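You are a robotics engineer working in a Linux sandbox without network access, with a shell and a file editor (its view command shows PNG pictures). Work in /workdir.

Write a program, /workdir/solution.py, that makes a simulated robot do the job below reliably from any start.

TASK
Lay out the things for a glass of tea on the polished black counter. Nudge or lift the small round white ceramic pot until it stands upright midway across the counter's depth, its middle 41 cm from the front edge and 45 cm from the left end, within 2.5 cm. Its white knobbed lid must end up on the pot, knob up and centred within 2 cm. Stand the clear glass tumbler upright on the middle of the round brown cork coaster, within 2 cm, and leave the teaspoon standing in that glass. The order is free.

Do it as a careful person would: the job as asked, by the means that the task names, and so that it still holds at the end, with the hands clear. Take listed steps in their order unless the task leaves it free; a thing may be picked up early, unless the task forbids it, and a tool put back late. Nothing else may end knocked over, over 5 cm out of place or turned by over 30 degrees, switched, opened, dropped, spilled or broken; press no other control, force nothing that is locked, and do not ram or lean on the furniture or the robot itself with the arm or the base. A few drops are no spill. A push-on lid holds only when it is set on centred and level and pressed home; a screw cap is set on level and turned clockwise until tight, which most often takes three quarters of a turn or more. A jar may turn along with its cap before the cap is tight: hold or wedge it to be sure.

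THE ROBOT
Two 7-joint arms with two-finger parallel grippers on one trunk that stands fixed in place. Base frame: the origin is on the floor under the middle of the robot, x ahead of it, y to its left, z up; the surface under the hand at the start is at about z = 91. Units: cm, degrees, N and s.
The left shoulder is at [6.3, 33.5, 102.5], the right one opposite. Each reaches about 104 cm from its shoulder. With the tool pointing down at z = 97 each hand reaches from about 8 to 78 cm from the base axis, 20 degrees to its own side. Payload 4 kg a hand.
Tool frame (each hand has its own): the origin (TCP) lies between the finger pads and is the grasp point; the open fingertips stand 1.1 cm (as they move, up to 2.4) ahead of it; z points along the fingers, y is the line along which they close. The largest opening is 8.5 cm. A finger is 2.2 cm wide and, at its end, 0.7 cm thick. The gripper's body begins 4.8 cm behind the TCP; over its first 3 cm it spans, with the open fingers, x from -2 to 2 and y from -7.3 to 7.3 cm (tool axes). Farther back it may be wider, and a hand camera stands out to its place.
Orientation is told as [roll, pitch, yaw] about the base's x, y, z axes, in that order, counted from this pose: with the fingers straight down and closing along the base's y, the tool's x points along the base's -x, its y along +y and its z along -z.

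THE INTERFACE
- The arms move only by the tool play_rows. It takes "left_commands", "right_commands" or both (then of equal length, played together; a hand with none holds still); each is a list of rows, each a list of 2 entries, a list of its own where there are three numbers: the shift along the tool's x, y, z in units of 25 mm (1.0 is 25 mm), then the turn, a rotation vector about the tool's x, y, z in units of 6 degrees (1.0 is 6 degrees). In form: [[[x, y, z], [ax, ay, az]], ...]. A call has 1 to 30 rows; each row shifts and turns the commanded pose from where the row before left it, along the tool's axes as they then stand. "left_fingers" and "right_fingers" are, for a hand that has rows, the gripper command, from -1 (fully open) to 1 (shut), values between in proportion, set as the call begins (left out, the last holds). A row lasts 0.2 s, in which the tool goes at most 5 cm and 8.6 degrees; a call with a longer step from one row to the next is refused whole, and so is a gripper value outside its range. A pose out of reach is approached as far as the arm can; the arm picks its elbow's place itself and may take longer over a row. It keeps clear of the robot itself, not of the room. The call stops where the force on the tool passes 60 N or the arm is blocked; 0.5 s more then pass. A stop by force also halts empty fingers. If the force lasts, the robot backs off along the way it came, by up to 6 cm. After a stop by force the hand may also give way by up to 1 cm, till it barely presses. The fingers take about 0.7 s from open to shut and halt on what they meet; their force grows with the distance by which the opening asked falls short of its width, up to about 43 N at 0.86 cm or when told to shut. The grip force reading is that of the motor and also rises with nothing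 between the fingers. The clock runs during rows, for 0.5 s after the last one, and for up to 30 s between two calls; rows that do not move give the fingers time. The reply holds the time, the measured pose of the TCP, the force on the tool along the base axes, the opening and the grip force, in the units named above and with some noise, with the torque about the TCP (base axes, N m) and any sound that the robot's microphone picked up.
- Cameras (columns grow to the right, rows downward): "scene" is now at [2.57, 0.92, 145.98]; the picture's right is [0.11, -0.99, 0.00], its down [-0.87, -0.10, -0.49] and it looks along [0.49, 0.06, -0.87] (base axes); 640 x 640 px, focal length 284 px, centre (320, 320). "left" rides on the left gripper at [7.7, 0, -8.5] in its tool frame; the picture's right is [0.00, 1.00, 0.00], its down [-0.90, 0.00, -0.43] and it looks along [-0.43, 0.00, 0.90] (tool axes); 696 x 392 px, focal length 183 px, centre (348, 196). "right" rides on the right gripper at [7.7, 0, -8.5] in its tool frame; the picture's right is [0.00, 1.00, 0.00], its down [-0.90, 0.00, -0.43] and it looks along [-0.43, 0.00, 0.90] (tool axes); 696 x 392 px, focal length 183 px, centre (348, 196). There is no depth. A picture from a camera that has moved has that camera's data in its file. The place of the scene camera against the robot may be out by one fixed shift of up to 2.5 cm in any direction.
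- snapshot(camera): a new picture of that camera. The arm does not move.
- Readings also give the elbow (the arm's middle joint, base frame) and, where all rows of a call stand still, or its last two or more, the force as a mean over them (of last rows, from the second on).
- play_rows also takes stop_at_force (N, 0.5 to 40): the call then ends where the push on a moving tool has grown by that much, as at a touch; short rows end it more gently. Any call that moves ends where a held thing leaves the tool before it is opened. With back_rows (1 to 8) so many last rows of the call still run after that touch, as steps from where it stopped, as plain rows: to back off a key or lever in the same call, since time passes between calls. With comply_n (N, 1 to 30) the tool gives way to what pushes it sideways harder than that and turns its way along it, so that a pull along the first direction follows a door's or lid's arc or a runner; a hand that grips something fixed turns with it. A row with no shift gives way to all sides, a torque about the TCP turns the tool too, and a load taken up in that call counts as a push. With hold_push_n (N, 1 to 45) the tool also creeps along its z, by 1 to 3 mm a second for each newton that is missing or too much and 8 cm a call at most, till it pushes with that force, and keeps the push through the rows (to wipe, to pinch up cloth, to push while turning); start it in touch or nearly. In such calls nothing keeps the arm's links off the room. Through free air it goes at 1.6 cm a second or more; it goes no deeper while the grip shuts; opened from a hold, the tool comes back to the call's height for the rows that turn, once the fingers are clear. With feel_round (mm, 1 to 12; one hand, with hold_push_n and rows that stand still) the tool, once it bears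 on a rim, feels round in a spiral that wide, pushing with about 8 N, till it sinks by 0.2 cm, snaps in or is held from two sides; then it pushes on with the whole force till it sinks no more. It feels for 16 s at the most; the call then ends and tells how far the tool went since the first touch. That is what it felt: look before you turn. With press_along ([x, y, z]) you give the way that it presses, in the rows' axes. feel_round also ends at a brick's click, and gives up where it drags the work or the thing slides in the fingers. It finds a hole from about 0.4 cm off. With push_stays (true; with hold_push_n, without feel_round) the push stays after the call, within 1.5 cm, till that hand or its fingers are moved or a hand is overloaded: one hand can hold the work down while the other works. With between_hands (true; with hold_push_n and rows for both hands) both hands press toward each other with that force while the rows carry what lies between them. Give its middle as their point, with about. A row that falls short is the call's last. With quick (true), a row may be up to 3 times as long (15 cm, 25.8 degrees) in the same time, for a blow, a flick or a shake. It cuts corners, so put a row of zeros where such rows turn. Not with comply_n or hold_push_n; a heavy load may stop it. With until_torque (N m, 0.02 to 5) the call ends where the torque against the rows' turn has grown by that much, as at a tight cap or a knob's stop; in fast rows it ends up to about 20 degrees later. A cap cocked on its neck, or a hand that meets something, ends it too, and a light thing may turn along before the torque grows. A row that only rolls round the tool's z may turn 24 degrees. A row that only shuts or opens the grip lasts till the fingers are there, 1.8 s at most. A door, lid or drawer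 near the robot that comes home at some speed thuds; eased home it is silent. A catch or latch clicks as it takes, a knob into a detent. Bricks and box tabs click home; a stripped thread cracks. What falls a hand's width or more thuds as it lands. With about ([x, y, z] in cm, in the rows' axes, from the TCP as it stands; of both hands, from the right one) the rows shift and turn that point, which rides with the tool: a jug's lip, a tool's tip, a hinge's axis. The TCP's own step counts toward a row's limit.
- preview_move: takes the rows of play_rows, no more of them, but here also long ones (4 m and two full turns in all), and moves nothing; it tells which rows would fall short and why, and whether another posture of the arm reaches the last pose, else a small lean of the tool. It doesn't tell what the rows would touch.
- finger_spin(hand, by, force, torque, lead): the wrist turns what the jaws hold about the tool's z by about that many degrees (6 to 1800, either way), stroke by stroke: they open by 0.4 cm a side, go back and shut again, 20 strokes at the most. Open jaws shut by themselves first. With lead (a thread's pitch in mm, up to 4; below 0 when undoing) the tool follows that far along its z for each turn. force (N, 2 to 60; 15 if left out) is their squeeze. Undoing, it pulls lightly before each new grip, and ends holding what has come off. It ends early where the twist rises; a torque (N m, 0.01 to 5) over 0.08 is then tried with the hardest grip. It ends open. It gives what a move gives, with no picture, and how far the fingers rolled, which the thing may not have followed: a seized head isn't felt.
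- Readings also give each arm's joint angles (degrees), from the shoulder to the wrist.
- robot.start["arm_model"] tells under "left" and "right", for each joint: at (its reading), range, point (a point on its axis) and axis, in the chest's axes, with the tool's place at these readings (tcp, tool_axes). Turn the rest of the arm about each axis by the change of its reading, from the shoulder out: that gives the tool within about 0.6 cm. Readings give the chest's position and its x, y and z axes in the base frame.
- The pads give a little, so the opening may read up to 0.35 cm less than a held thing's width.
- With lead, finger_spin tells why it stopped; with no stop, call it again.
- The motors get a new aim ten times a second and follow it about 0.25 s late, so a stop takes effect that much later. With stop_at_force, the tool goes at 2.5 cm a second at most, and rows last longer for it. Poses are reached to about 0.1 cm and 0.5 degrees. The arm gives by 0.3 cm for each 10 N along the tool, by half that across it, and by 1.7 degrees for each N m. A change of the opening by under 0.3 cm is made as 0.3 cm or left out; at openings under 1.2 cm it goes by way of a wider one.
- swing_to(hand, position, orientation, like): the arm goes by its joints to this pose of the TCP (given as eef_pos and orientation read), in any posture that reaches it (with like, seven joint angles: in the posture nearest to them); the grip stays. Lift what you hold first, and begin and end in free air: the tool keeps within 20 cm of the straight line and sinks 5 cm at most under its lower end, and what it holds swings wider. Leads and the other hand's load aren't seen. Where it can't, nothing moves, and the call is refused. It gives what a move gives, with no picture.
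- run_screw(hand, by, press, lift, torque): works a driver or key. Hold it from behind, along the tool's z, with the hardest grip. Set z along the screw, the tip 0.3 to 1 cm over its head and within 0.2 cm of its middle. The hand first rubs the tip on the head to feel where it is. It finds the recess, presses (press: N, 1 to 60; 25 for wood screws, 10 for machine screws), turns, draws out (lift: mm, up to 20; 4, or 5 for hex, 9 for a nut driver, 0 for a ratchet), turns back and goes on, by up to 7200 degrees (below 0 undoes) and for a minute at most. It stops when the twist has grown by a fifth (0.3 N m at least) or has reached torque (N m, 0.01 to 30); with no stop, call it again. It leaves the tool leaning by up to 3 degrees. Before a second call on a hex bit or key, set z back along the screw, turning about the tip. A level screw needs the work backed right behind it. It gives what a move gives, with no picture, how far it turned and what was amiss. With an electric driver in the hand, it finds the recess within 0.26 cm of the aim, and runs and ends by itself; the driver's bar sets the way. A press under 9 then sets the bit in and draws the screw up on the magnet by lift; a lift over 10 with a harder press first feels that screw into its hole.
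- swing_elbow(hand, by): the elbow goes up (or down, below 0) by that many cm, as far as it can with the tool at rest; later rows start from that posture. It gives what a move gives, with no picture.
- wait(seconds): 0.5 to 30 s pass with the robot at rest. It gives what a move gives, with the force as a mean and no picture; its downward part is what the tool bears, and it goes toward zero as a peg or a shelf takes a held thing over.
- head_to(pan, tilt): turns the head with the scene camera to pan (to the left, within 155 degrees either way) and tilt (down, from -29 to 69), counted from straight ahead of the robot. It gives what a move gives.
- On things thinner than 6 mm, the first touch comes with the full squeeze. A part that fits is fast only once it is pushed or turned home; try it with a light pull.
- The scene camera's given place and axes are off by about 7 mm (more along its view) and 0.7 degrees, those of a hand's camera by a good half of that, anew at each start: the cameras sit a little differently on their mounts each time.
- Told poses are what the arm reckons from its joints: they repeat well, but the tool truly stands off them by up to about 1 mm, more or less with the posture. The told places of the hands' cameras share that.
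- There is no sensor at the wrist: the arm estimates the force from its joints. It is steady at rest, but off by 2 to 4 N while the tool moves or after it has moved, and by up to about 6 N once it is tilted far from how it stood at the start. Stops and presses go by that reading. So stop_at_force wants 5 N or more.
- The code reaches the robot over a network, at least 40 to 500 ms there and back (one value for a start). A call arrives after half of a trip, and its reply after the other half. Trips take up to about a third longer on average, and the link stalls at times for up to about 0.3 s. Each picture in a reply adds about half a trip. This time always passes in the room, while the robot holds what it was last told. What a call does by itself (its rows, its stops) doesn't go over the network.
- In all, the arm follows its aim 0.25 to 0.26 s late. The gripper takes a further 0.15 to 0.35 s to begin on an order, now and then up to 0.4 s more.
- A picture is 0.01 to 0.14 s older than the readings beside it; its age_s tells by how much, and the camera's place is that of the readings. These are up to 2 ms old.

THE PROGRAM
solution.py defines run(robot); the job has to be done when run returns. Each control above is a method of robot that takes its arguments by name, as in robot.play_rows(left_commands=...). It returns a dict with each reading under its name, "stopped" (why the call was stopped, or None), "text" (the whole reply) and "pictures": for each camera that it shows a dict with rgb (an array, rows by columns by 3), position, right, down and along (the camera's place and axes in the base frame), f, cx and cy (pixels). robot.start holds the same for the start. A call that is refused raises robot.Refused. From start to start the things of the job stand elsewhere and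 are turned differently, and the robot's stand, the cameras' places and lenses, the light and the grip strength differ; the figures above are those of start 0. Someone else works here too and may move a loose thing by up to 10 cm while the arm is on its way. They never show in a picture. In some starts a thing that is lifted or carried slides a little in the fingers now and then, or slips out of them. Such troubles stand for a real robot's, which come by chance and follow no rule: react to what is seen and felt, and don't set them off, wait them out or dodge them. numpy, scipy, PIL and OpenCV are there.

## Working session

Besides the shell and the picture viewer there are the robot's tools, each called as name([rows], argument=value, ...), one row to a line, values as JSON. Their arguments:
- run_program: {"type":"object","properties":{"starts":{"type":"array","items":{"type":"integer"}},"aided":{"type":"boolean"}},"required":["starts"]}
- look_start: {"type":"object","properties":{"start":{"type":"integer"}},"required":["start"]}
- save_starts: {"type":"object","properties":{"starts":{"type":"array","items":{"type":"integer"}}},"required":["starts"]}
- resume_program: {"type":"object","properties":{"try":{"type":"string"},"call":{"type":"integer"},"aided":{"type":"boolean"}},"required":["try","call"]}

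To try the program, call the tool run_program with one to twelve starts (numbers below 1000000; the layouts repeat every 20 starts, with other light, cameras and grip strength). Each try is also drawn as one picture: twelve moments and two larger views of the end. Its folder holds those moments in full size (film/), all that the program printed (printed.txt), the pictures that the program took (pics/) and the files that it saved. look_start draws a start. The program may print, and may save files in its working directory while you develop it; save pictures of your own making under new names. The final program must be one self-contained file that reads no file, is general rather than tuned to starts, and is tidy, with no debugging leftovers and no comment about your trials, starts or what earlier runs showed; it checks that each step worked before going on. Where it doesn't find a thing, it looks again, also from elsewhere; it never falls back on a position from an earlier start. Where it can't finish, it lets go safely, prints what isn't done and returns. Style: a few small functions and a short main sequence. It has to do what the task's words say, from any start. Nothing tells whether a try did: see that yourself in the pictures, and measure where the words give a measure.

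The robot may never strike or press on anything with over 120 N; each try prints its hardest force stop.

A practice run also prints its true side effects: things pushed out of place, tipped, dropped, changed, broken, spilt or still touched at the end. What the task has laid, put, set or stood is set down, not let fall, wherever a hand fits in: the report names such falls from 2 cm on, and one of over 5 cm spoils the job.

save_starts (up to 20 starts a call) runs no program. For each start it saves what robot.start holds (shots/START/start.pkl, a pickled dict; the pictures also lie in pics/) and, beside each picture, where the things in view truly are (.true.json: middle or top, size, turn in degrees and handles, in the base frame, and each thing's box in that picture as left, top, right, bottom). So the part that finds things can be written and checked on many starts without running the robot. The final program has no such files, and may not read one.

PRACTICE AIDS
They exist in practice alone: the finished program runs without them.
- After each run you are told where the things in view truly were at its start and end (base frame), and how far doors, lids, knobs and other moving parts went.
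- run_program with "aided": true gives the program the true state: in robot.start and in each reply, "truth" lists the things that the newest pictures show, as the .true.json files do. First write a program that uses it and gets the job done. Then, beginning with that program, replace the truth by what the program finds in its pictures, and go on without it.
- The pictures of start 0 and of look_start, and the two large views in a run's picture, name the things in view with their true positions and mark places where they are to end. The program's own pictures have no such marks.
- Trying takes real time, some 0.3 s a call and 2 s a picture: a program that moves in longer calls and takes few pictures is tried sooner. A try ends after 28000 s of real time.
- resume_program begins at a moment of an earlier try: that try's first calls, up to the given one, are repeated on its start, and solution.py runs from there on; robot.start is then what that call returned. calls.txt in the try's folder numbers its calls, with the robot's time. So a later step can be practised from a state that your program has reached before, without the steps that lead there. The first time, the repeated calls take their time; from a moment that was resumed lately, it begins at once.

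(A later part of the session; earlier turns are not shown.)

View /workdir/pics/sheet.png

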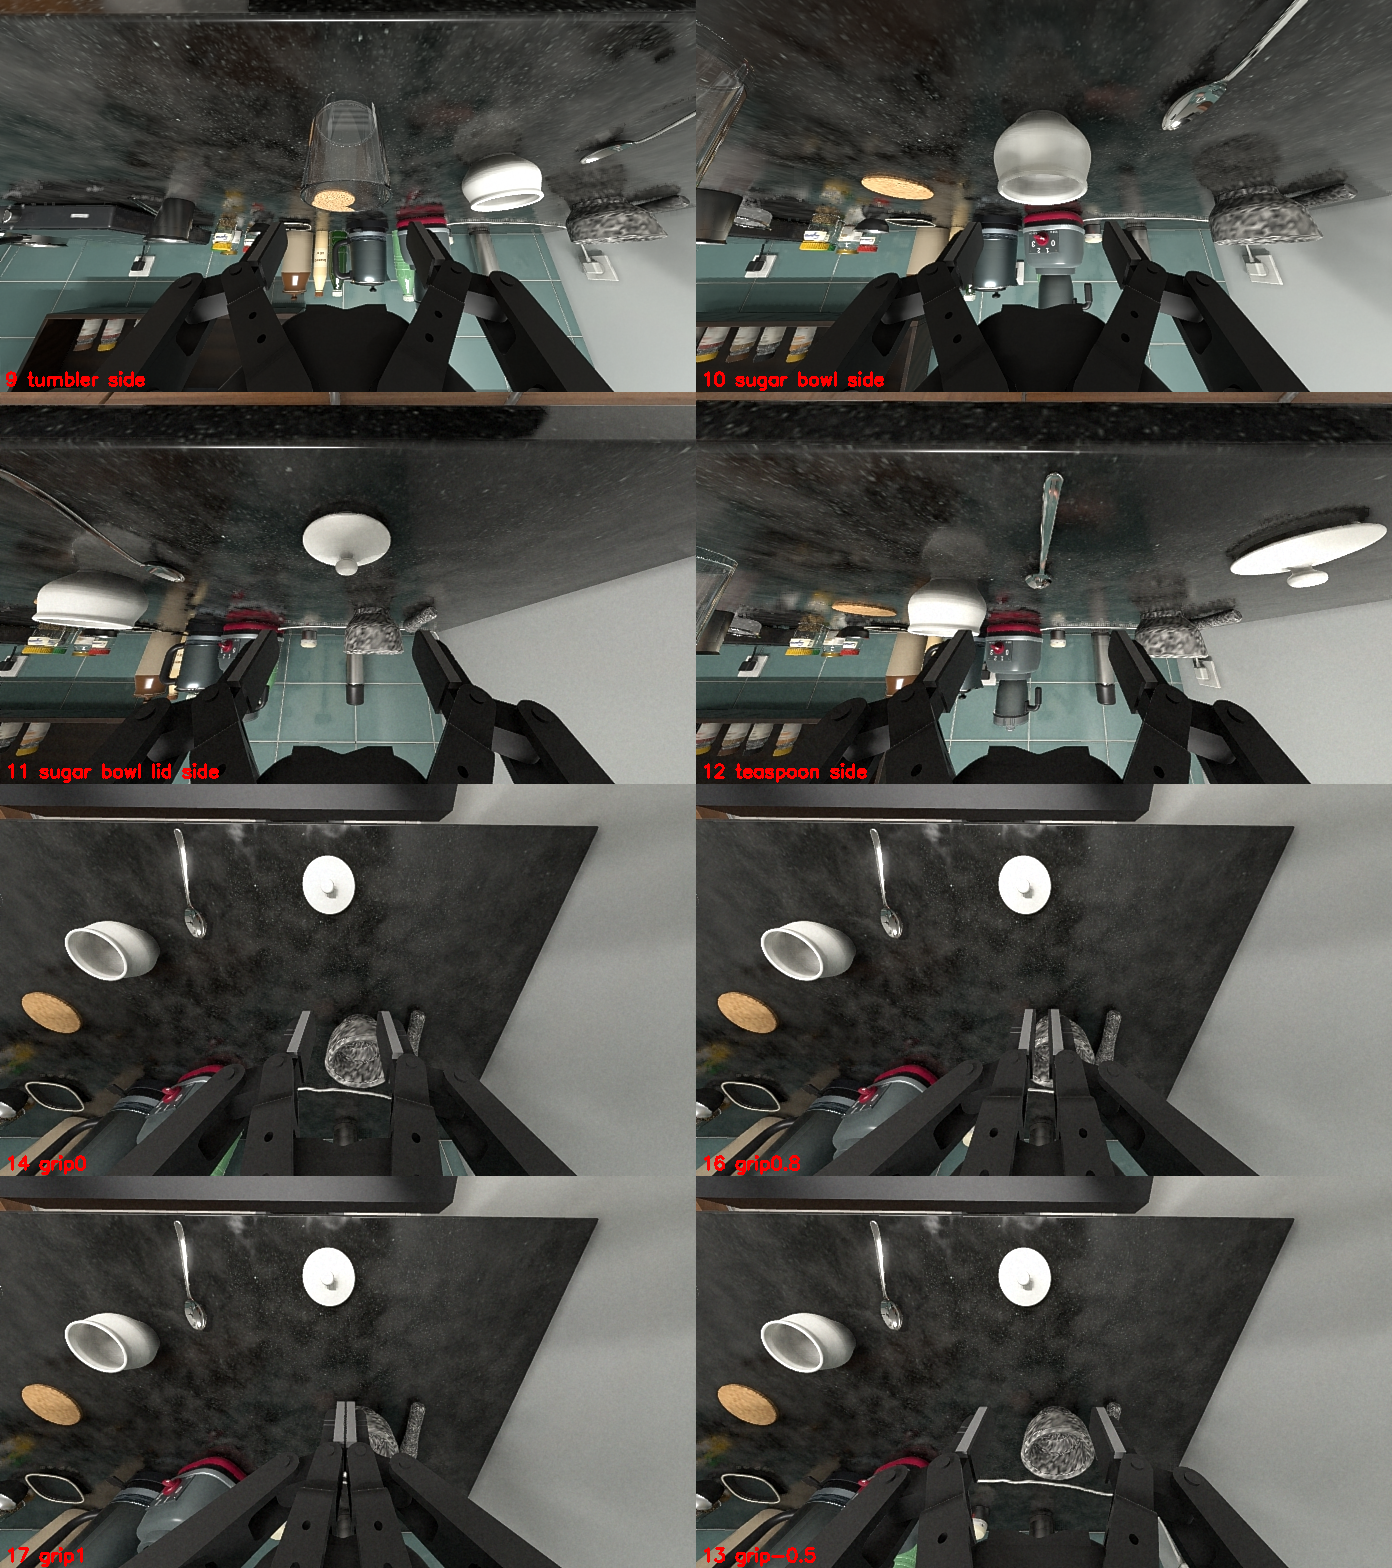

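```bash
cd /workdir; cat > dev/vis0.py <<'E'
import numpy as np, cv2, pickle
from scipy.spatial.transform import Rotation as Rot
from scipy.optimize import least_squares
class View:
    def __init__(s,pic,m=np.zeros(6)):
        s.pic=pic; A=np.column_stack([pic['right'],pic['down'],pic['along']])
        s.pos=pic['position']+A@m[:3]; s.A=A@Rot.from_rotvec(np.radians(m[3:6])).as_matrix()
        s.f=pic['f']; s.c=np.array([pic['cx'],pic['cy']])-.5; s.rgb=pic['rgb']
    def px(s,P):
        q=(P-s.pos)@s.A; return s.c+s.f*q[...,:2]/np.maximum(q[...,2:],1e-3)
    def on(s,uv,z):
        d=np.concatenate([(uv-s.c)/s.f,np.ones(uv.shape[:-1]+(1,))],-1)@s.A.T
        return s.pos+d*((z-s.pos[2])/d[...,2])[...,None]
def grid(x0,x1,y0,y1,z,res):
    X,Y=np.meshgrid(np.arange(x0,x1,res),np.arange(y0,y1,res),indexing='ij')
    return np.stack([X,Y,np.full_like(X,z)],-1)
def warp(v,img,G,border=0):
    uv=v.px(G).astype('f'); return cv2.remap(img,uv[...,0],uv[...,1],cv2.INTER_LINEAR,borderValue=border)
def grain(v,G):
    g=np.log(cv2.cvtColor(v.rgb,cv2.COLOR_RGB2GRAY).astype('f')+10)
    o=warp(v,g,G); ok=warp(v,np.ones_like(g),G)>.99
    return cv2.GaussianBlur(o,(0,0),.8)-cv2.GaussianBlur(o,(0,0),4),ok&(o<np.log(140))
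def calibrate(pics,verbose=True):
    m=np.zeros(7); m[6]=91
    for res,reach in[(.25,12),(.2,4)]:
        G=grid(20,85,-55,55,m[6],res); V=[View(p,m) for p in pics]; T=[grain(v,G) for v in V]
        M=[]; h=14
        for i in range(len(V)):
            for j in range(i):
                a=[];b=[]
                for r in range(h+reach,G.shape[0]-h-reach,h):
                    for c in range(h+reach,G.shape[1]-h-reach,h):
                        w=np.s_[r-h:r+h+1,c-h:c+h+1]; W=np.s_[r-h-reach:r+h+reach+1,c-h-reach:c+h+reach+1]
                        if not(T[i][1][w].all() and T[j][1][w].all()):continue
                        s=cv2.matchTemplate(T[j][0][W],T[i][0][w],cv2.TM_CCOEFF_NORMED)
                        _,best,_,(u,v)=cv2.minMaxLoc(s)
                        if best<.6 or not(0<u<2*reach and 0<v<2*reach):continue
                        sub=lambda l,m,r:.5*(l-r)/(l-2*m+r-1e-9)
                        d=np.array([v-reach+sub(*s[v-1:v+2,u]),u-reach+sub(*s[v,u-1:u+2]),0])*res
                        a.append(G[r,c]);b.append(G[r,c]+d)
                if len(a)>3:M.append((i,j,V[i].px(np.array(a)),V[j].px(np.array(b))))
        def err(m):
            V=[View(p,m) for p in pics]
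            return np.concatenate([(V[i].on(a,m[6])-V[j].on(b,m[6]))[:,:2].ravel() for i,j,a,b in M]+[m[:6]*.05,[(m[6]-91)*.05]])
        r=least_squares(err,m,loss='cauchy',f_scale=.1); m=r.x
        if verbose:print(np.round(m,2),len(r.fun)//2,np.median(abs(r.fun)).round(3),[(i,j,len(a)) for i,j,a,b in M][:12])
    return m
E
cat > /tmp/c.py <<'E'
import sys; sys.path.insert(0,'dev')
from vis0 import *
L=pickle.load(open('runs/005_start0/log.pkl','rb'))
M={}
for cam,idx in[('left',[0,1,2,3,11,12,13]),('right',[4,5,6,7,8,9,10])]:
    M[cam]=calibrate([L[i]['pic'] for i in idx])
pickle.dump(M,open('/tmp/M5.pkl','wb'))
E
time python3 /tmp/c.py
```

```text
[ 7.090e+00 -4.000e-01  3.700e-01  4.100e-01 -2.000e-02 -2.900e-01
  9.107e+01] 651 0.039 [(1, 0, 69), (2, 0, 47), (2, 1, 27), (3, 0, 12), (3, 1, 8), (3, 2, 35), (4, 0, 31), (4, 1, 39), (4, 2, 24), (5, 0, 8), (5, 1, 8), (5, 2, 19)]
[ 6.350e+00 -4.000e-01  3.700e-01  4.300e-01 -3.000e-02 -3.000e-01
  9.106e+01] 1205 0.026 [(1, 0, 106), (2, 0, 97), (2, 1, 63), (3, 0, 39), (3, 1, 22), (3, 2, 72), (4, 0, 58), (4, 1, 54), (4, 2, 34), (5, 0, 24), (5, 1, 21), (5, 2, 45)]
[ 3.47e+00  2.50e-01 -1.04e+00 -1.00e-01 -1.00e-02  2.90e-01  9.11e+01] 564 0.069 [(1, 0, 75), (2, 0, 59), (2, 1, 46), (3, 0, 22), (3, 1, 16), (3, 2, 85), (4, 0, 32), (4, 1, 16), (4, 2, 19), (4, 3, 8), (5, 0, 16), (5, 1, 16)]
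[ 4.590e+00  2.500e-01 -1.020e+00 -1.500e-01  1.000e-02  3.100e-01
  9.109e+01] 1266 0.032 [(1, 0, 150), (2, 0, 128), (2, 1, 109), (3, 0, 53), (3, 1, 36), (3, 2, 135), (4, 0, 87), (4, 1, 53), (4, 2, 39), (4, 3, 12), (5, 0, 55), (5, 1, 30)]
real	0m5.240s
user	0m5.174s
sys	0m0.278s
```

```bash
cd /workdir; cat > dev/base.py <<'E'
import numpy as np, pickle, json
from scipy.spatial.transform import Rotation as Rot
DOWN=np.diag([-1.,1,-1])
def axes(h,l): return Rot.from_euler('yz',[l,h+180],degrees=True).as_matrix()@DOWN
def tip(o): return 1.1+np.sqrt(5.7**2-(o/2-.55)**2)-4.34
class B:
    def __init__(s,robot):
        s.r=robot; s.last={}; s.log=[]; s.truth={}; s.hl={'left':[-180.,0.],'right':[180.,0.]}
        s.note(robot.start)
        for c,p in robot.start['pictures'].items(): s.log.append(dict(tag='start',cam=c,pic=p,truth=dict(s.truth)))
    def note(s,rep):
        s.last={**s.last,**rep}
        for t in rep.get('truth') or []: s.truth[t['name']]=t
        return rep
    def pose(s,h):
        return np.array(s.last[h+'_eef_pos']), Rot.from_euler('xyz',s.last[h+'_orientation'],degrees=True).as_matrix()@DOWN
    def go(s,h,p1,hd=None,ln=None,step=4.5,fingers=None,quiet=False,**k):
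        p0,R=s.pose(h); a=np.array(s.hl[h]); b=np.array([a[0] if hd is None else hd,a[1] if ln is None else ln]); p1=np.array(p1,float)
        n=int(max(np.linalg.norm(p1-p0)/step,np.linalg.norm(b-a)/7.5))+1
        rows=[];p=p0
        for i in range(1,n+1):
            q=p0+(p1-p0)*i/n; Q=axes(*(a+(b-a)*i/n))
            rows.append([(R.T@(q-p)/2.5).tolist(),(np.degrees(Rot.from_matrix(R.T@Q).as_rotvec())/6).tolist()]); p,R=q,Q
        if fingers is not None:k[h+'_fingers']=fingers
        s.hl[h]=list(b)
        for i in range(0,len(rows),30):
            s.note(s.r.play_rows(**{h+'_commands':rows[i:i+30]},**k))
            if s.last['stopped']: print('STOP',s.last['stopped']);break
        if not quiet: print(h,'->',np.round(p1,1),b,'got',s.last[h+'_eef_pos'],'q',s.last[h+'_joint angles'],'el',s.last[h+'_elbow'],'F',s.last[h+'_ft_force'],'o',s.last[h+'_opening'],'t',s.last['clock'])
        return s.last['stopped']
    def grip(s,h,w,n=5):
        s.note(s.r.play_rows(**{h+'_commands':[[[0,0,0],[0,0,0]]]*n,h+'_fingers':float(np.clip(1-w/4.26,-1,1))}))
        print('grip',w,s.last[h+'_opening'],s.last[h+'_finger_force'],s.last[h+'_ft_force'],s.last['stopped'])
    def snap(s,cam,tag=''):
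        rep=s.note(s.r.snapshot(camera=cam))
        s.log.append(dict(tag=tag,cam=cam,pic=rep['pictures'][cam],truth=dict(s.truth),rep={k:v for k,v in s.last.items() if k not in('pictures','truth')}))
    def save(s):
        pickle.dump(s.log,open('log.pkl','wb'))
    def T(s,n): return np.array(s.truth[n]['centre'])
E
cat dev/base.py > solution.py; cat >> solution.py <<'E'
def run(robot):
    b=B(robot)
    S={'left':1,'right':-1}
    for h,s in S.items(): b.go(h,[42,30*s,118],-90*s,0); b.snap(h,'survey')
    for h,s in S.items():
        b.go(h,[55,20*s,116],-15*s,30); b.snap(h,'survey')
        b.go(h,[28,22*s,118],0,20); b.snap(h,'survey')
        b.go(h,[25,40*s,122],0,30)
    b.snap('scene','parked')
    for h,n,tops in [('left','sugar bowl lid',[105,99]),('left','teaspoon',[104,98]),('left','sugar bowl',[108,101]),('right','tumbler',[110,103.5]),('right','coaster',[106])]:
        s=S[h]
        if n=='tumbler': b.go('left',[25,40,122],0,30)
        c=b.T(n); az=np.degrees(np.arctan2(c[1]-33.5*s,c[0]-6.3)); r=np.hypot(c[1]-33.5*s,c[0]-6.3)
        ln=float(np.clip((r-45)*.7,0,25))
        b.go(h,[c[0],c[1],113],az,ln)
        for z in tops:
            c=b.T(n); b.go(h,[c[0],c[1],z],az,ln); b.snap(h,n)
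        b.go(h,[c[0],c[1],113],az,ln)
    b.save()
E
```

```text
(no output)
```

run_program(starts=[1,2,3,4,5,6,7,8,9,10,12,14], aided=true)

```text
start 1: the program crashed; ended at 22 s after 17 calls; force stops 0; side effects: none; picture: runs/006_start1/film.png
truly, at the start (base frame, cm): sugar bowl middle [38.5, 8.8, 94.2], turned 167.0 degrees; granite counter top [62.0, -40.0, 91.0], turned -90.0 degrees; sugar bowl lid middle [29.7, 22.7, 92.8], turned 97.0 degrees; tumbler middle [34.8, -4.6, 95.6], turned -165.0 degrees; coaster middle [55.3, -25.7, 91.3], turned 24.0 degrees; teaspoon middle [34.2, 41.5, 91.8], turned 101.0 degrees; glass top [34.8, -4.6, 92.2], turned -165.0 degrees; mortar middle [49.9, 36.0, 95.5], turned -90.0 degrees; grinder dial middle [70.2, -16.9, 98.2], turned to 0.0 degrees (shut 0.0, open 144.0); grinder jar middle [76.9, -11.1, 110.9], turned 115.0 degrees; grinder jar lid middle [77.9, -13.2, 117.2], turned 115.0 degrees
truly, at the end (base frame, cm): sugar bowl middle [38.5, 8.8, 94.2], turned 167.0 degrees; granite counter top [62.0, -40.0, 91.0], turned -90.0 degrees; sugar bowl lid middle [29.7, 22.7, 92.8], turned 97.0 degrees; tumbler middle [34.8, -4.6, 95.6], turned -165.0 degrees; coaster middle [55.3, -25.7, 91.3], turned 24.0 degrees; teaspoon middle [34.2, 41.5, 91.8], turned 101.0 degrees; glass top [34.8, -4.6, 92.2], turned -165.0 degrees; mortar middle [49.9, 36.0, 95.5], turned -90.0 degrees; pestle middle [51.9, 47.5, 92.9], turned -2.0 degrees
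truly, parts that move: grinder dial turns from 0 (shut) to 144 (open) degrees: 0 at the start, 0 to 0 on the way, 0 at the end; top drawer slides from 0 (shut) to 475 (open) mm: 0 at the start, 0 to 0 on the way, 0 at the end; kettle switch turns from 0 (shut) to 14 (open) degrees: 0 at the start, 0 to 0 on the way, 0 at the end; kettle lid turns from 0 (shut) to 82 (open) degrees: -0 at the start, -0 to -0 on the way, -0 at the end
 6.7, 16.6, 74.8, -2.1, 98.8, 87.9] el [10.98, 31.9, 144.19] F [0.6, 0.4, 0.7] o 8.51 t 3.2
right -> [ 42. -30. 118.] [90  0] got [42.07, -30.05, 118.0] q [18.8, 6.7, 17.3, 75.0, -2.2, 98.6, 88.2] el [11.0, -31.91, 144.2] F [-0.5, 1.1, 1.7] o 8.51 t 6.5
left -> [ 55.  20. 116.] [-15  30] got [55.12, 19.99, 115.99] q [36.9, 5.2, 24.9, 88.0, -3.7, 57.4, 3.2] el [9.6, 31.0, 144.41] F [0.3, 0.0, -0.4] o 8.51 t 9.3
left -> [ 28.  22. 118.] [ 0 20] got [27.95, 22.21, 117.96] q [42.9, -21.7, -0.4, 101.9, 13.9, 84.6, -42.4] el [-5.0, 44.02, 141.6] F [2.1, 0.1, -0.9] o 8.51 t 11.4
STOP stopped in row 4 (left hand): the arm was blocked (upper arm on something outside); the commanded pose is now the measured one
left -> [ 25.  40. 122.] [ 0 30] got [26.69, 30.45, 119.74] q [41.8, -31.6, 7.0, 103.4, 17.1, 88.1, -33.0] el [-9.98, 47.98, 138.4] F [1.1, 0.7, -0.2] o 8.51 t 12.8
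right -> [ 55. -20. 116.] [15 30] got [55.0, -19.93, 116.02] q [30.6, 5.0, 17.8, 88.0, -3.0, 57.3, 2.9] el [9.59, -31.5, 144.4] F [1.0, -4.0, -1.8] o 8.51 t 15.5
right -> [ 28. -22. 118.] [ 0 20] got [27.93, -21.86, 118.03] q [42.1, -20.9, -1.2, 101.2, 13.3, 85.1, -42.7] el [-4.79, -43.51, 141.78] F [0.8, -3.1, -1.4] o 8.51 t 18.3
right -> [ 25. -40. 122.] [ 0 30] got [25.03, -40.14, 121.95] q [43.7, -43.3, 14.7, 102.4, 24.5, 92.2, -23.5] el [-14.4, -53.31, 133.18] F [1.2, -1.3, -2.2] o 8.51 t 20.1
STOP stopped in row 3 (left hand): the arm was blocked (upper arm on something outside); the commanded pose is now the measured one
left -> [ 29.7  22.7 113. ] [-24.77514057   0.        ] got [27.39, 29.51, 118.49] q [39.2, -30.6, 6.3, 105.6, 15.5, 84.4, -28.5] el [-10.2, 46.9, 138.69] F [0.5, -0.6, -0.7] o 8.51 t 22.0
Traceback (most recent call last):
  File "solution.py", line 56, in run
    c=b.T(n); b.go(h,[c[0],c[1],z],az,ln); b.snap(h,n)
              ~~~~^^^^^^^^^^^^^^^^^^^^^^^
  File "solution.py", line 27, in go
    s.note(s.r.play_rows(**{h+'_commands':rows[i:i+30]},**k))
           ~~~~~~~~~~~~~^^^^^^^^^^^^^^^^^^^^^^^^^^^^^^^^^^^^
Refused: row 1 steps farther than a row can; nothing moved

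start 2: the program ran to its end; ended at 69 s after 44 calls; force stops 0; side effects: none; picture: runs/006_start2/film.png
truly, at the start (base frame, cm): sugar bowl middle [61.1, -6.7, 94.2], turned -163.0 degrees; granite counter top [72.0, -40.0, 91.0], turned -90.0 degrees; sugar bowl lid middle [40.2, 7.1, 92.8], turned -14.0 degrees; tumbler middle [38.8, -32.6, 95.6], turned -2.0 degrees; coaster middle [66.6, -22.8, 91.3], turned -125.0 degrees; teaspoon middle [43.9, 24.0, 91.8], turned -165.0 degrees; glass top [38.8, -32.6, 92.2], turned -2.0 degrees; mortar middle [69.0, 31.2, 95.5], turned -90.0 degrees; top drawer middle [57.2, 24.0, 77.9], slid to 0.0 (shut 0.0, open 47.5); pestle middle [71.0, 42.7, 92.9], turned -2.0 degrees
truly, at the end (base frame, cm): sugar bowl middle [61.1, -6.7, 94.2], turned -163.0 degrees; granite counter top [72.0, -40.0, 91.0], turned -90.0 degrees; sugar bowl lid middle [44.5, 14.6, 92.8], turned -14.0 degrees; tumbler middle [38.8, -32.6, 95.6], turned -2.0 degrees; coaster middle [66.6, -22.8, 91.3], turned -125.0 degrees; teaspoon middle [43.9, 24.0, 91.8], turned -165.0 degrees; glass top [38.8, -32.6, 92.2], turned -2.0 degrees; grinder dial middle [80.2, -16.9, 98.2], turned to 0.0 degrees (shut 0.0, open 144.0); grinder jar middle [86.9, -11.1, 110.9], turned 115.0 degrees; grinder jar lid middle [87.9, -13.2, 117.2], turned 115.0 degrees; mixer grinder middle [87.9, -13.2, 98.8], turned -65.0 degrees; kettle switch middle [84.3, -34.8, 94.8], turned to 0.0 degrees (shut 0.0, open 14.0); kettle lid middle [93.5, -31.5, 110.5], turned to -0.0 degrees (shut 0.0, open 82.0); kettle middle [93.1, -34.2, 101.4], turned -98.0 degrees; kettle base middle [93.6, -31.1, 92.1], turned -98.0 degrees; bottle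 cap middle [106.2, -15.0, 116.8], turned -70.0 degrees
truly, parts that move: top drawer slides from 0 (shut) to 475 (open) mm: 0 at the start, 0 to 0 on the way, 0 at the end; grinder dial turns from 0 (shut) to 144 (open) degrees: 0 at the start, 0 to 0 on the way, 0 at the end; kettle switch turns from 0 (shut) to 14 (open) degrees: 0 at the start, 0 to 0 on the way, 0 at the end; kettle lid turns from 0 (shut) to 82 (open) degrees: -0 at the start, -0 to -0 on the way, -0 at the end; second drawer slides from 0 (shut) to 475 (open) mm: 0 at the start, 0 to 0 on the way, 0 at the end
 got [43.9, 24.01, 98.05] q [18.5, 14.9, 6.7, 101.9, -1.9, 63.3, 3.2] el [16.51, 30.09, 143.1] F [-0.5, -0.2, 1.8] o 8.53 t 40.5
left -> [ 43.9  24.  113. ] [-14.1795722   0.       ] got [43.86, 24.01, 113.06] q [18.5, 9.9, 6.6, 80.0, -1.1, 89.9, 2.3] el [13.09, 31.2, 143.88] F [-0.2, 0.7, -0.4] o 8.53 t 42.7
left -> [ 61.1  -6.7 113. ] [-36.26290209  16.07466973] got [61.36, -6.59, 113.06] q [35.5, 45.7, 1.2, 23.8, -1.4, 94.6, 0.7] el [30.79, 15.88, 131.9] F [0.5, 0.3, -1.1] o 8.53 t 46.1
left -> [ 61.1  -6.7 108. ] [-36.26290209  16.07466973] got [61.06, -6.66, 107.83] q [35.9, 41.7, 0.8, 41.5, -0.8, 80.6, 1.1] el [29.0, 16.99, 133.91] F [0.5, 0.5, -0.3] o 8.53 t 48.1
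left -> [ 61.1  -6.7 101. ] [-36.26290209  16.07466973] got [61.1, -6.77, 101.03] q [35.9, 41.8, 0.5, 53.9, -0.6, 68.1, 1.1] el [29.0, 16.99, 133.91] F [1.7, -1.0, 0.6] o 8.53 t 50.0
left -> [ 61.1  -6.7 113. ] [-36.26290209  16.07466973] got [61.11, -6.68, 113.05] q [35.6, 44.8, 0.7, 25.8, -1.0, 93.3, 0.6] el [30.4, 16.19, 132.29] F [0.4, 0.9, -0.5] o 8.53 t 52.1
left -> [ 25.  40. 122.] [ 0 30] got [24.94, 39.94, 122.09] q [23.3, -39.7, 14.7, 102.3, 14.2, 86.4, -6.4] el [-18.41, 44.1, 134.89] F [0.2, -0.8, -0.5] o 8.53 t 56.0
right -> [ 38.8 -32.6 113. ] [1.58624696 0.        ] got [38.81, -32.5, 112.92] q [-3.3, 1.9, -4.4, 89.3, 0.4, 88.6, 0.8] el [7.31, -33.61, 144.51] F [-0.8, 0.0, -2.8] o 8.53 t 58.1
right -> [ 38.8 -32.6 110. ] [1.58624696 0.        ] got [38.75, -32.66, 110.12] q [-3.7, 2.3, -4.0, 94.0, -0.1, 83.8, 0.9] el [7.6, -33.59, 144.49] F [-0.5, 0.9, -1.1] o 8.53 t 59.1
right -> [ 38.8 -32.6 103.5] [1.58624696 0.        ] got [38.84, -32.66, 103.49] q [-3.4, 4.2, -4.3, 104.4, 0.6, 71.3, 0.7] el [8.99, -33.7, 144.4] F [2.0, 1.1, -2.5] o 8.53 t 61.0
right -> [ 38.8 -32.6 113. ] [1.58624696 0.        ] got [38.85, -32.61, 113.03] q [-3.5, 1.9, -3.8, 89.2, -0.2, 88.7, 1.4] el [7.31, -33.61, 144.5] F [1.7, 1.0, -1.0] o 8.53 t 63.1
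right -> [ 66.6 -22.8 113. ] [10.06217557 11.36938535] got [66.62, -22.81, 112.84] q [7.3, 36.6, -6.1, 40.8, 4.3, 91.8, -1.4] el [30.89, -30.41, 136.3] F [1.1, -0.7, -2.3] o 8.53 t 65.3
right -> [ 66.6 -22.8 106. ] [10.06217557 11.36938535] got [66.55, -22.83, 106.04] q [6.0, 34.7, -6.6, 57.1, 3.8, 76.8, -1.3] el [29.79, -30.99, 137.11] F [-0.1, -1.2, -0.1] o 8.53 t 66.8
right -> [ 66.6 -22.8 113. ] [10.06217557 11.36938535] got [66.63, -22.81, 112.98] q [7.0, 35.8, -6.1, 42.1, 3.7, 90.5, -1.3] el [30.5, -30.59, 136.6] F [0.4, -1.8, -2.3] o 8.53 t 68.6

start 3: the program ran to its end; ended at 58 s after 44 calls; force stops 0; side effects: none; picture: runs/006_start3/film.png
truly, at the start (base frame, cm): sugar bowl middle [51.9, 3.4, 94.2], turned -142.0 degrees; granite counter top [67.0, -40.0, 91.0], turned -90.0 degrees; sugar bowl lid middle [39.8, 28.9, 92.8], turned 144.0 degrees; tumbler middle [34.2, 6.5, 95.6], turned -13.0 degrees; coaster middle [61.1, -18.6, 91.3], turned 76.0 degrees; teaspoon middle [50.3, 27.0, 91.8], turned 88.0 degrees; glass top [34.2, 6.5, 92.2], turned -13.0 degrees; mortar middle [64.0, 40.1, 95.5], turned -90.0 degrees; top drawer middle [52.2, 24.0, 77.9], slid to 0.0 (shut 0.0, open 47.5)
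truly, at the end (base frame, cm): sugar bowl middle [51.9, 3.4, 94.2], turned -142.0 degrees; granite counter top [67.0, -40.0, 91.0], turned -90.0 degrees; sugar bowl lid middle [39.8, 28.9, 92.8], turned 144.0 degrees; tumbler middle [34.2, 6.5, 95.6], turned -13.0 degrees; coaster middle [61.1, -18.6, 91.3], turned 76.0 degrees; teaspoon middle [50.3, 27.0, 91.8], turned 88.0 degrees; glass top [34.2, 6.5, 92.2], turned -13.0 degrees; grinder dial middle [75.2, -16.9, 98.2], turned to 0.0 degrees (shut 0.0, open 144.0); grinder jar middle [81.9, -11.1, 110.9], turned 115.0 degrees; grinder jar lid middle [82.9, -13.3, 117.2], turned 115.0 degrees; mixer grinder middle [82.9, -13.3, 98.8], turned -65.0 degrees; kettle switch middle [79.3, -34.8, 94.8], turned to 0.0 degrees (shut 0.0, open 14.0); kettle middle [88.1, -34.3, 101.4], turned -98.0 degrees; kettle base middle [88.5, -31.1, 92.1], turned -98.0 degrees; bottle cap middle [101.2, -15.0, 116.8], turned -70.0 degrees; water bottle middle [101.2, -15.0, 104.1], turned -70.0 degrees
truly, parts that move: top drawer slides from 0 (shut) to 475 (open) mm: 0 at the start, 0 to 0 on the way, 0 at the end; grinder dial turns from 0 (shut) to 144 (open) degrees: 0 at the start, 0 to 0 on the way, 0 at the end; kettle switch turns from 0 (shut) to 14 (open) degrees: 0 at the start, 0 to 0 on the way, 0 at the end; second drawer slides from 0 (shut) to 475 (open) mm: 0 at the start, 0 to 0 on the way, 0 at the end; kettle lid turns from 0 (shut) to 82 (open) degrees: -0 at the start, -0 to -0 on the way, -0 at the end
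 o 8.52 t 33.2
left -> [ 50.3  27.  113. ] [-8.40337109  0.        ] got [50.19, 26.93, 113.07] q [26.0, 18.6, 27.7, 70.0, -8.4, 93.0, 8.2] el [18.61, 27.5, 142.3] F [-2.8, -3.7, 2.8] o 8.52 t 35.0
left -> [ 51.9   3.4 113. ] [-33.42831198   6.74697766] got [51.98, 3.54, 113.09] q [41.6, 28.3, 18.4, 54.7, -9.6, 91.5, 6.7] el [21.4, 20.09, 139.41] F [-2.2, -0.4, 1.1] o 8.52 t 37.6
left -> [ 51.9   3.4 108. ] [-33.42831198   6.74697766] got [51.8, 3.32, 108.04] q [42.5, 27.9, 17.7, 64.6, -9.1, 82.0, 6.8] el [20.99, 19.99, 139.59] F [-1.7, -0.4, 2.7] o 8.52 t 38.7
left -> [ 51.9   3.4 101. ] [-33.42831198   6.74697766] got [51.97, 3.37, 101.02] q [42.3, 29.4, 16.5, 75.0, -9.3, 70.1, 8.1] el [21.82, 19.41, 139.01] F [-1.4, 0.4, 1.5] o 8.52 t 40.7
left -> [ 51.9   3.4 113. ] [-33.42831198   6.74697766] got [51.84, 3.4, 112.95] q [42.0, 28.2, 18.5, 55.1, -9.6, 91.1, 6.5] el [21.31, 20.01, 139.5] F [-1.2, -3.0, 0.8] o 8.52 t 42.3
STOP stopped in row 11 (left hand): the arm was blocked; the commanded pose is now the measured one
left -> [ 25.  40. 122.] [ 0 30] got [28.46, 35.42, 120.87] q [37.0, -34.8, 14.8, 102.9, 17.0, 84.7, -16.5] el [-12.79, 47.81, 137.1] F [-0.1, -2.3, 3.3] o 8.52 t 45.2
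right -> [ 34.2   6.5 113. ] [55.10422661  2.63826153] got [34.12, 6.61, 112.96] q [60.4, 22.2, 10.0, 63.6, -4.1, 92.1, 4.0] el [14.4, -19.4, 141.4] F [-1.4, -0.8, -0.4] o 8.52 t 48.0
right -> [ 34.2   6.5 110. ] [55.10422661  2.63826153] got [34.15, 6.39, 110.11] q [60.4, 21.5, 9.7, 69.8, -3.8, 86.1, 3.6] el [14.09, -19.8, 141.61] F [-1.1, 0.4, 0.0] o 8.52 t 49.0
right -> [ 34.2   6.5 103.5] [55.10422661  2.63826153] got [34.21, 6.53, 103.46] q [60.3, 23.0, 8.9, 79.6, -3.4, 75.1, 3.4] el [14.72, -18.89, 141.19] F [-0.4, 0.2, 0.9] o 8.52 t 50.3
right -> [ 34.2   6.5 113. ] [55.10422661  2.63826153] got [34.23, 6.48, 113.04] q [58.9, 22.0, 8.2, 63.5, -3.7, 92.2, 3.8] el [14.69, -19.71, 141.5] F [-1.0, 0.5, -0.6] o 8.52 t 52.0
right -> [ 61.1 -18.6 113. ] [15.21087487  8.25266658] got [61.1, -18.45, 113.07] q [25.1, 31.2, 22.7, 50.5, -12.8, 92.0, 7.8] el [26.2, -24.22, 138.3] F [-0.9, -1.0, -0.7] o 8.52 t 55.3
right -> [ 61.1 -18.6 106. ] [15.21087487  8.25266658] got [61.19, -18.6, 106.05] q [27.3, 31.0, 24.0, 64.2, -13.4, 79.0, 9.8] el [25.69, -23.5, 138.41] F [-1.6, 0.2, 0.1] o 8.52 t 56.3
right -> [ 61.1 -18.6 113. ] [15.21087487  8.25266658] got [61.02, -18.67, 113.06] q [25.5, 30.8, 23.8, 51.5, -13.2, 91.3, 8.3] el [25.89, -24.2, 138.51] F [-1.0, 0.1, 0.0] o 8.52 t 57.7

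start 4: the program ran to its end; ended at 68 s after 44 calls; force stops 0; side effects: none; picture: runs/006_start4/film.png
truly, at the start (base frame, cm): sugar bowl middle [57.1, 5.9, 94.2], turned 173.0 degrees; granite counter top [67.0, -40.0, 91.0], turned -90.0 degrees; sugar bowl lid middle [33.1, -0.4, 92.8], turned 174.0 degrees; tumbler middle [38.4, -19.7, 95.6], turned 83.0 degrees; coaster middle [51.2, -14.8, 91.3], turned 46.0 degrees; teaspoon middle [42.5, 39.4, 91.8], turned -79.0 degrees; glass top [38.4, -19.7, 92.2], turned 83.0 degrees; grinder dial middle [75.2, -16.9, 98.2], turned to 0.0 degrees (shut 0.0, open 144.0); grinder jar middle [81.9, -11.1, 110.9], turned 115.0 degrees; grinder jar lid middle [82.9, -13.2, 117.2], turned 115.0 degrees; mixer grinder middle [82.9, -13.2, 98.8], turned -65.0 degrees; kettle switch middle [79.3, -34.8, 94.8], turned to 0.0 degrees (shut 0.0, open 14.0)
truly, at the end (base frame, cm): sugar bowl middle [57.1, 5.9, 94.2], turned 173.0 degrees; granite counter top [67.0, -40.0, 91.0], turned -90.0 degrees; sugar bowl lid middle [33.1, -0.4, 92.8], turned 174.0 degrees; tumbler middle [38.4, -19.7, 95.6], turned 83.0 degrees; coaster middle [51.2, -14.8, 91.3], turned 46.0 degrees; teaspoon middle [42.5, 39.4, 91.8], turned -79.0 degrees; glass top [38.4, -19.7, 92.2], turned 83.0 degrees; grinder jar middle [81.9, -11.1, 110.9], turned 115.0 degrees; grinder jar lid middle [82.9, -13.2, 117.2], turned 115.0 degrees; mixer grinder middle [82.9, -13.2, 98.8], turned -65.0 degrees; kettle switch middle [79.3, -34.8, 94.8], turned to 0.0 degrees (shut 0.0, open 14.0); kettle lid middle [88.5, -31.5, 110.5], turned to -0.0 degrees (shut 0.0, open 82.0); kettle middle [88.1, -34.2, 101.4], turned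 -98.0 degrees
truly, parts that move: grinder dial turns from 0 (shut) to 144 (open) degrees: 0 at the start, 0 to 0 on the way, 0 at the end; kettle switch turns from 0 (shut) to 14 (open) degrees: 0 at the start, 0 to 0 on the way, 0 at the end; top drawer slides from 0 (shut) to 475 (open) mm: 0 at the start, 0 to 0 on the way, 0 at the end; kettle lid turns from 0 (shut) to 82 (open) degrees: -0 at the start, -0 to -0 on the way, -0 at the end; second drawer slides from 0 (shut) to 475 (open) mm: 0 at the start, 0 to 0 on the way, 0 at the end; timer dial turns from 0 (shut) to 355 (open) degrees: 0 at the start, 0 to 0 on the way, 0 at the end
   ] got [42.43, 39.45, 98.09] q [14.5, 13.1, 30.0, 105.8, -6.9, 62.9, 8.7] el [15.7, 31.09, 143.39] F [1.4, 1.1, -0.2] o 8.51 t 40.1
left -> [ 42.5  39.4 113. ] [9.25686982 0.        ] got [42.48, 39.44, 112.99] q [14.7, 7.5, 29.6, 83.8, -3.8, 89.5, 5.5] el [11.79, 32.08, 144.2] F [1.2, 0.8, -2.0] o 8.51 t 42.3
left -> [ 57.1   5.9 113. ] [-28.51554681   8.96944526] got [57.2, 6.01, 113.02] q [34.1, 31.6, 14.8, 49.2, -8.9, 91.0, 5.5] el [24.71, 21.01, 138.2] F [0.5, 0.1, -1.1] o 8.51 t 45.7
left -> [ 57.1   5.9 108. ] [-28.51554681   8.96944526] got [57.12, 5.76, 107.97] q [35.1, 31.0, 14.3, 59.5, -8.3, 81.3, 5.7] el [24.21, 20.9, 138.5] F [1.0, -0.4, -0.6] o 8.51 t 47.6
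left -> [ 57.1   5.9 101. ] [-28.51554681   8.96944526] got [57.05, 5.99, 100.98] q [35.3, 32.2, 13.5, 70.3, -8.0, 69.7, 6.3] el [24.72, 20.41, 138.01] F [0.3, -1.3, 0.7] o 8.51 t 49.3
left -> [ 57.1   5.9 113. ] [-28.51554681   8.96944526] got [57.04, 5.87, 113.06] q [34.8, 31.1, 15.2, 50.2, -8.6, 90.2, 5.7] el [24.28, 21.0, 138.39] F [2.7, 0.4, -1.9] o 8.51 t 51.1
left -> [ 25.  40. 122.] [ 0 30] got [25.05, 39.98, 122.12] q [28.2, -40.4, 15.1, 102.1, 16.5, 87.5, -10.3] el [-17.7, 46.31, 134.59] F [0.8, 2.1, 0.8] o 8.51 t 54.9
right -> [ 38.4 -19.7 113. ] [23.2631855  0.       ] got [38.43, -19.79, 113.02] q [17.8, 5.0, -4.8, 85.8, 0.5, 89.2, 0.7] el [9.6, -32.38, 144.39] F [0.2, -1.0, 0.1] o 8.51 t 57.7
right -> [ 38.4 -19.7 110. ] [23.2631855  0.       ] got [38.37, -19.57, 109.99] q [17.9, 5.3, -5.1, 91.0, 0.6, 83.7, 0.3] el [9.78, -32.28, 144.41] F [-0.8, -0.6, 1.0] o 8.51 t 59.4
right -> [ 38.4 -19.7 103.5] [23.2631855  0.       ] got [38.37, -19.7, 103.44] q [17.3, 7.3, -5.1, 101.0, 0.3, 71.9, 0.8] el [11.22, -32.01, 144.2] F [1.2, -1.8, 1.9] o 8.51 t 61.1
right -> [ 38.4 -19.7 113. ] [23.2631855  0.       ] got [38.35, -19.73, 112.99] q [17.5, 4.8, -5.2, 86.1, 0.6, 88.9, 0.5] el [9.5, -32.5, 144.41] F [-0.2, -0.9, 0.0] o 8.51 t 63.0
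right -> [ 51.2 -14.8 113. ] [22.61080346  2.5469235 ] got [51.26, -14.81, 112.89] q [19.0, 22.9, -4.7, 62.6, 2.0, 92.4, -0.4] el [21.59, -28.2, 141.3] F [-0.3, 0.2, 0.9] o 8.51 t 64.7
right -> [ 51.2 -14.8 106. ] [22.61080346  2.5469235 ] got [51.2, -14.74, 106.11] q [18.5, 22.8, -5.0, 75.1, 1.7, 79.5, -0.9] el [21.6, -28.39, 141.31] F [1.4, -0.8, 2.9] o 8.51 t 65.9
right -> [ 51.2 -14.8 113. ] [22.61080346  2.5469235 ] got [51.23, -14.78, 112.92] q [19.0, 22.5, -4.9, 63.1, 2.1, 91.8, -0.6] el [21.31, -28.29, 141.39] F [0.3, -1.1, 2.0] o 8.51 t 67.6

start 5: the program ran to its end; ended at 76 s after 44 calls; force stops 0; side effects: none; picture: runs/006_start5/film.png
truly, at the start (base frame, cm): sugar bowl middle [44.4, -14.5, 94.2], turned 145.0 degrees; granite counter top [67.0, -40.0, 91.0], turned -90.0 degrees; sugar bowl lid middle [55.3, 10.1, 92.8], turned -55.0 degrees; tumbler middle [53.3, -28.0, 95.6], turned 7.0 degrees; coaster middle [61.9, -9.7, 91.3], turned 6.0 degrees; teaspoon middle [35.7, 19.0, 91.8], turned 134.0 degrees; glass top [53.3, -28.0, 92.2], turned 7.0 degrees; top drawer middle [52.2, 24.0, 77.9], slid to 0.0 (shut 0.0, open 47.5)
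truly, at the end (base frame, cm): sugar bowl middle [39.6, -18.0, 94.2], turned 145.0 degrees; granite counter top [67.0, -40.0, 91.0], turned -90.0 degrees; sugar bowl lid middle [55.3, 10.1, 92.8], turned -55.0 degrees; tumbler middle [53.3, -28.0, 95.6], turned 7.0 degrees; coaster middle [61.9, -9.7, 91.3], turned 6.0 degrees; teaspoon middle [35.7, 19.0, 91.8], turned 134.0 degrees; glass top [53.3, -28.0, 92.2], turned 7.0 degrees; grinder jar middle [81.9, -11.1, 110.9], turned 115.0 degrees; grinder dial middle [75.2, -16.9, 98.2], turned to 0.0 degrees (shut 0.0, open 144.0); grinder jar lid middle [82.9, -13.3, 117.2], turned 115.0 degrees; mixer grinder middle [82.9, -13.3, 98.8], turned -65.0 degrees; kettle lid middle [88.5, -31.5, 110.5], turned to -0.0 degrees (shut 0.0, open 82.0); kettle switch middle [79.3, -34.8, 94.8], turned to 0.0 degrees (shut 0.0, open 14.0); kettle middle [88.1, -34.3, 101.4], turned -98.0 degrees; kettle base middle [88.5, -31.1, 92.1], turned -98.0 degrees; timer dial middle [98.0, 1.5, 95.8], turned to 0.0 degrees (shut 0.0, open 355.0)
truly, parts that move: top drawer slides from 0 (shut) to 475 (open) mm: 0 at the start, 0 to 0 on the way, 0 at the end; grinder dial turns from 0 (shut) to 144 (open) degrees: 0 at the start, 0 to 0 on the way, 0 at the end; kettle switch turns from 0 (shut) to 14 (open) degrees: 0 at the start, 0 to 0 on the way, 0 at the end; kettle lid turns from 0 (shut) to 82 (open) degrees: -0 at the start, -0 to -0 on the way, -0 at the end; second drawer slides from 0 (shut) to 475 (open) mm: 0 at the start, 0 to 0 on the way, 0 at the end; timer dial turns from 0 (shut) to 355 (open) degrees: 0 at the start, 0 to 0 on the way, 0 at the end
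973   0.        ] got [35.66, 18.91, 113.05] q [48.8, 1.1, 24.3, 90.0, -0.5, 88.7, 1.8] el [7.13, 32.61, 144.49] F [-0.2, -0.4, -1.2] o 8.51 t 45.0
left -> [ 44.4 -14.5 113. ] [-51.55921124  11.39812234] got [44.37, -14.49, 112.89] q [56.3, 35.6, 14.6, 42.7, -9.9, 91.7, 5.0] el [20.12, 12.77, 136.61] F [1.7, 0.6, -1.7] o 8.51 t 48.4
left -> [ 44.4 -14.5 108. ] [-51.55921124  11.39812234] got [44.45, -14.54, 107.92] q [58.5, 34.0, 16.3, 55.1, -10.2, 80.3, 6.7] el [18.79, 13.1, 137.3] F [0.4, -0.7, -0.6] o 8.51 t 50.5
left -> [ 44.4 -14.5 101. ] [-51.55921124  11.39812234] got [44.36, -14.46, 101.01] q [58.6, 34.9, 15.1, 66.3, -10.5, 68.6, 7.3] el [19.09, 12.58, 136.92] F [2.2, -1.5, 0.4] o 8.51 t 52.8
left -> [ 44.4 -14.5 113. ] [-51.55921124  11.39812234] got [44.44, -14.56, 112.97] q [57.0, 35.4, 15.0, 43.0, -9.3, 91.2, 4.8] el [19.8, 12.79, 136.71] F [1.8, -0.5, -2.1] o 8.51 t 55.2
STOP stopped in row 12 (left hand): the arm was blocked (upper arm on something outside); the commanded pose is now the measured one
left -> [ 25.  40. 122.] [ 0 30] got [30.98, 24.06, 118.71] q [52.6, -24.7, 12.4, 102.7, 16.0, 80.4, -24.6] el [-4.2, 47.2, 140.8] F [0.3, -1.4, -0.5] o 8.51 t 59.2
right -> [ 53.3 -28.  113. ] [6.67446905 1.6245    ] got [53.2, -27.89, 113.08] q [39.8, 27.9, 61.6, 66.1, -25.2, 97.3, 21.3] el [22.1, -20.71, 139.4] F [1.7, 0.4, -0.3] o 8.51 t 63.0
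right -> [ 53.3 -28.  110. ] [6.67446905 1.6245    ] got [53.45, -28.09, 109.88] q [41.2, 28.9, 62.5, 71.5, -26.1, 92.2, 23.0] el [22.3, -19.92, 139.01] F [0.6, 0.5, -0.2] o 8.51 t 65.0
right -> [ 53.3 -28.  103.5] [6.67446905 1.6245    ] got [53.28, -27.95, 103.46] q [42.4, 30.3, 60.6, 81.8, -26.9, 81.5, 24.7] el [22.61, -18.99, 138.48] F [1.4, 0.5, -0.3] o 8.51 t 67.2
right -> [ 53.3 -28.  113. ] [6.67446905 1.6245    ] got [53.29, -28.03, 113.11] q [39.4, 28.4, 62.2, 65.6, -26.0, 98.0, 21.9] el [22.4, -20.7, 139.2] F [0.8, 0.2, -1.1] o 8.51 t 69.5
right -> [ 61.9  -9.7 113. ] [23.17371176 10.83582407] got [61.94, -9.75, 112.92] q [42.1, 39.3, 54.0, 45.0, -35.5, 96.3, 17.1] el [26.59, -15.49, 134.69] F [0.6, -1.0, -1.0] o 8.51 t 71.6
right -> [ 61.9  -9.7 106. ] [23.17371176 10.83582407] got [61.94, -9.68, 106.11] q [46.8, 39.7, 54.8, 59.4, -35.7, 84.1, 21.4] el [25.31, -13.7, 134.49] F [-0.1, -0.2, 0.3] o 8.51 t 73.0
right -> [ 61.9  -9.7 113. ] [23.17371176 10.83582407] got [61.85, -9.77, 113.01] q [42.1, 39.0, 53.5, 45.2, -35.0, 96.0, 16.9] el [26.52, -15.6, 134.92] F [0.8, 0.0, -1.5] o 8.51 t 75.4

start 6: the program ran to its end; ended at 58 s after 44 calls; force stops 0; side effects: none; picture: runs/006_start6/film.png
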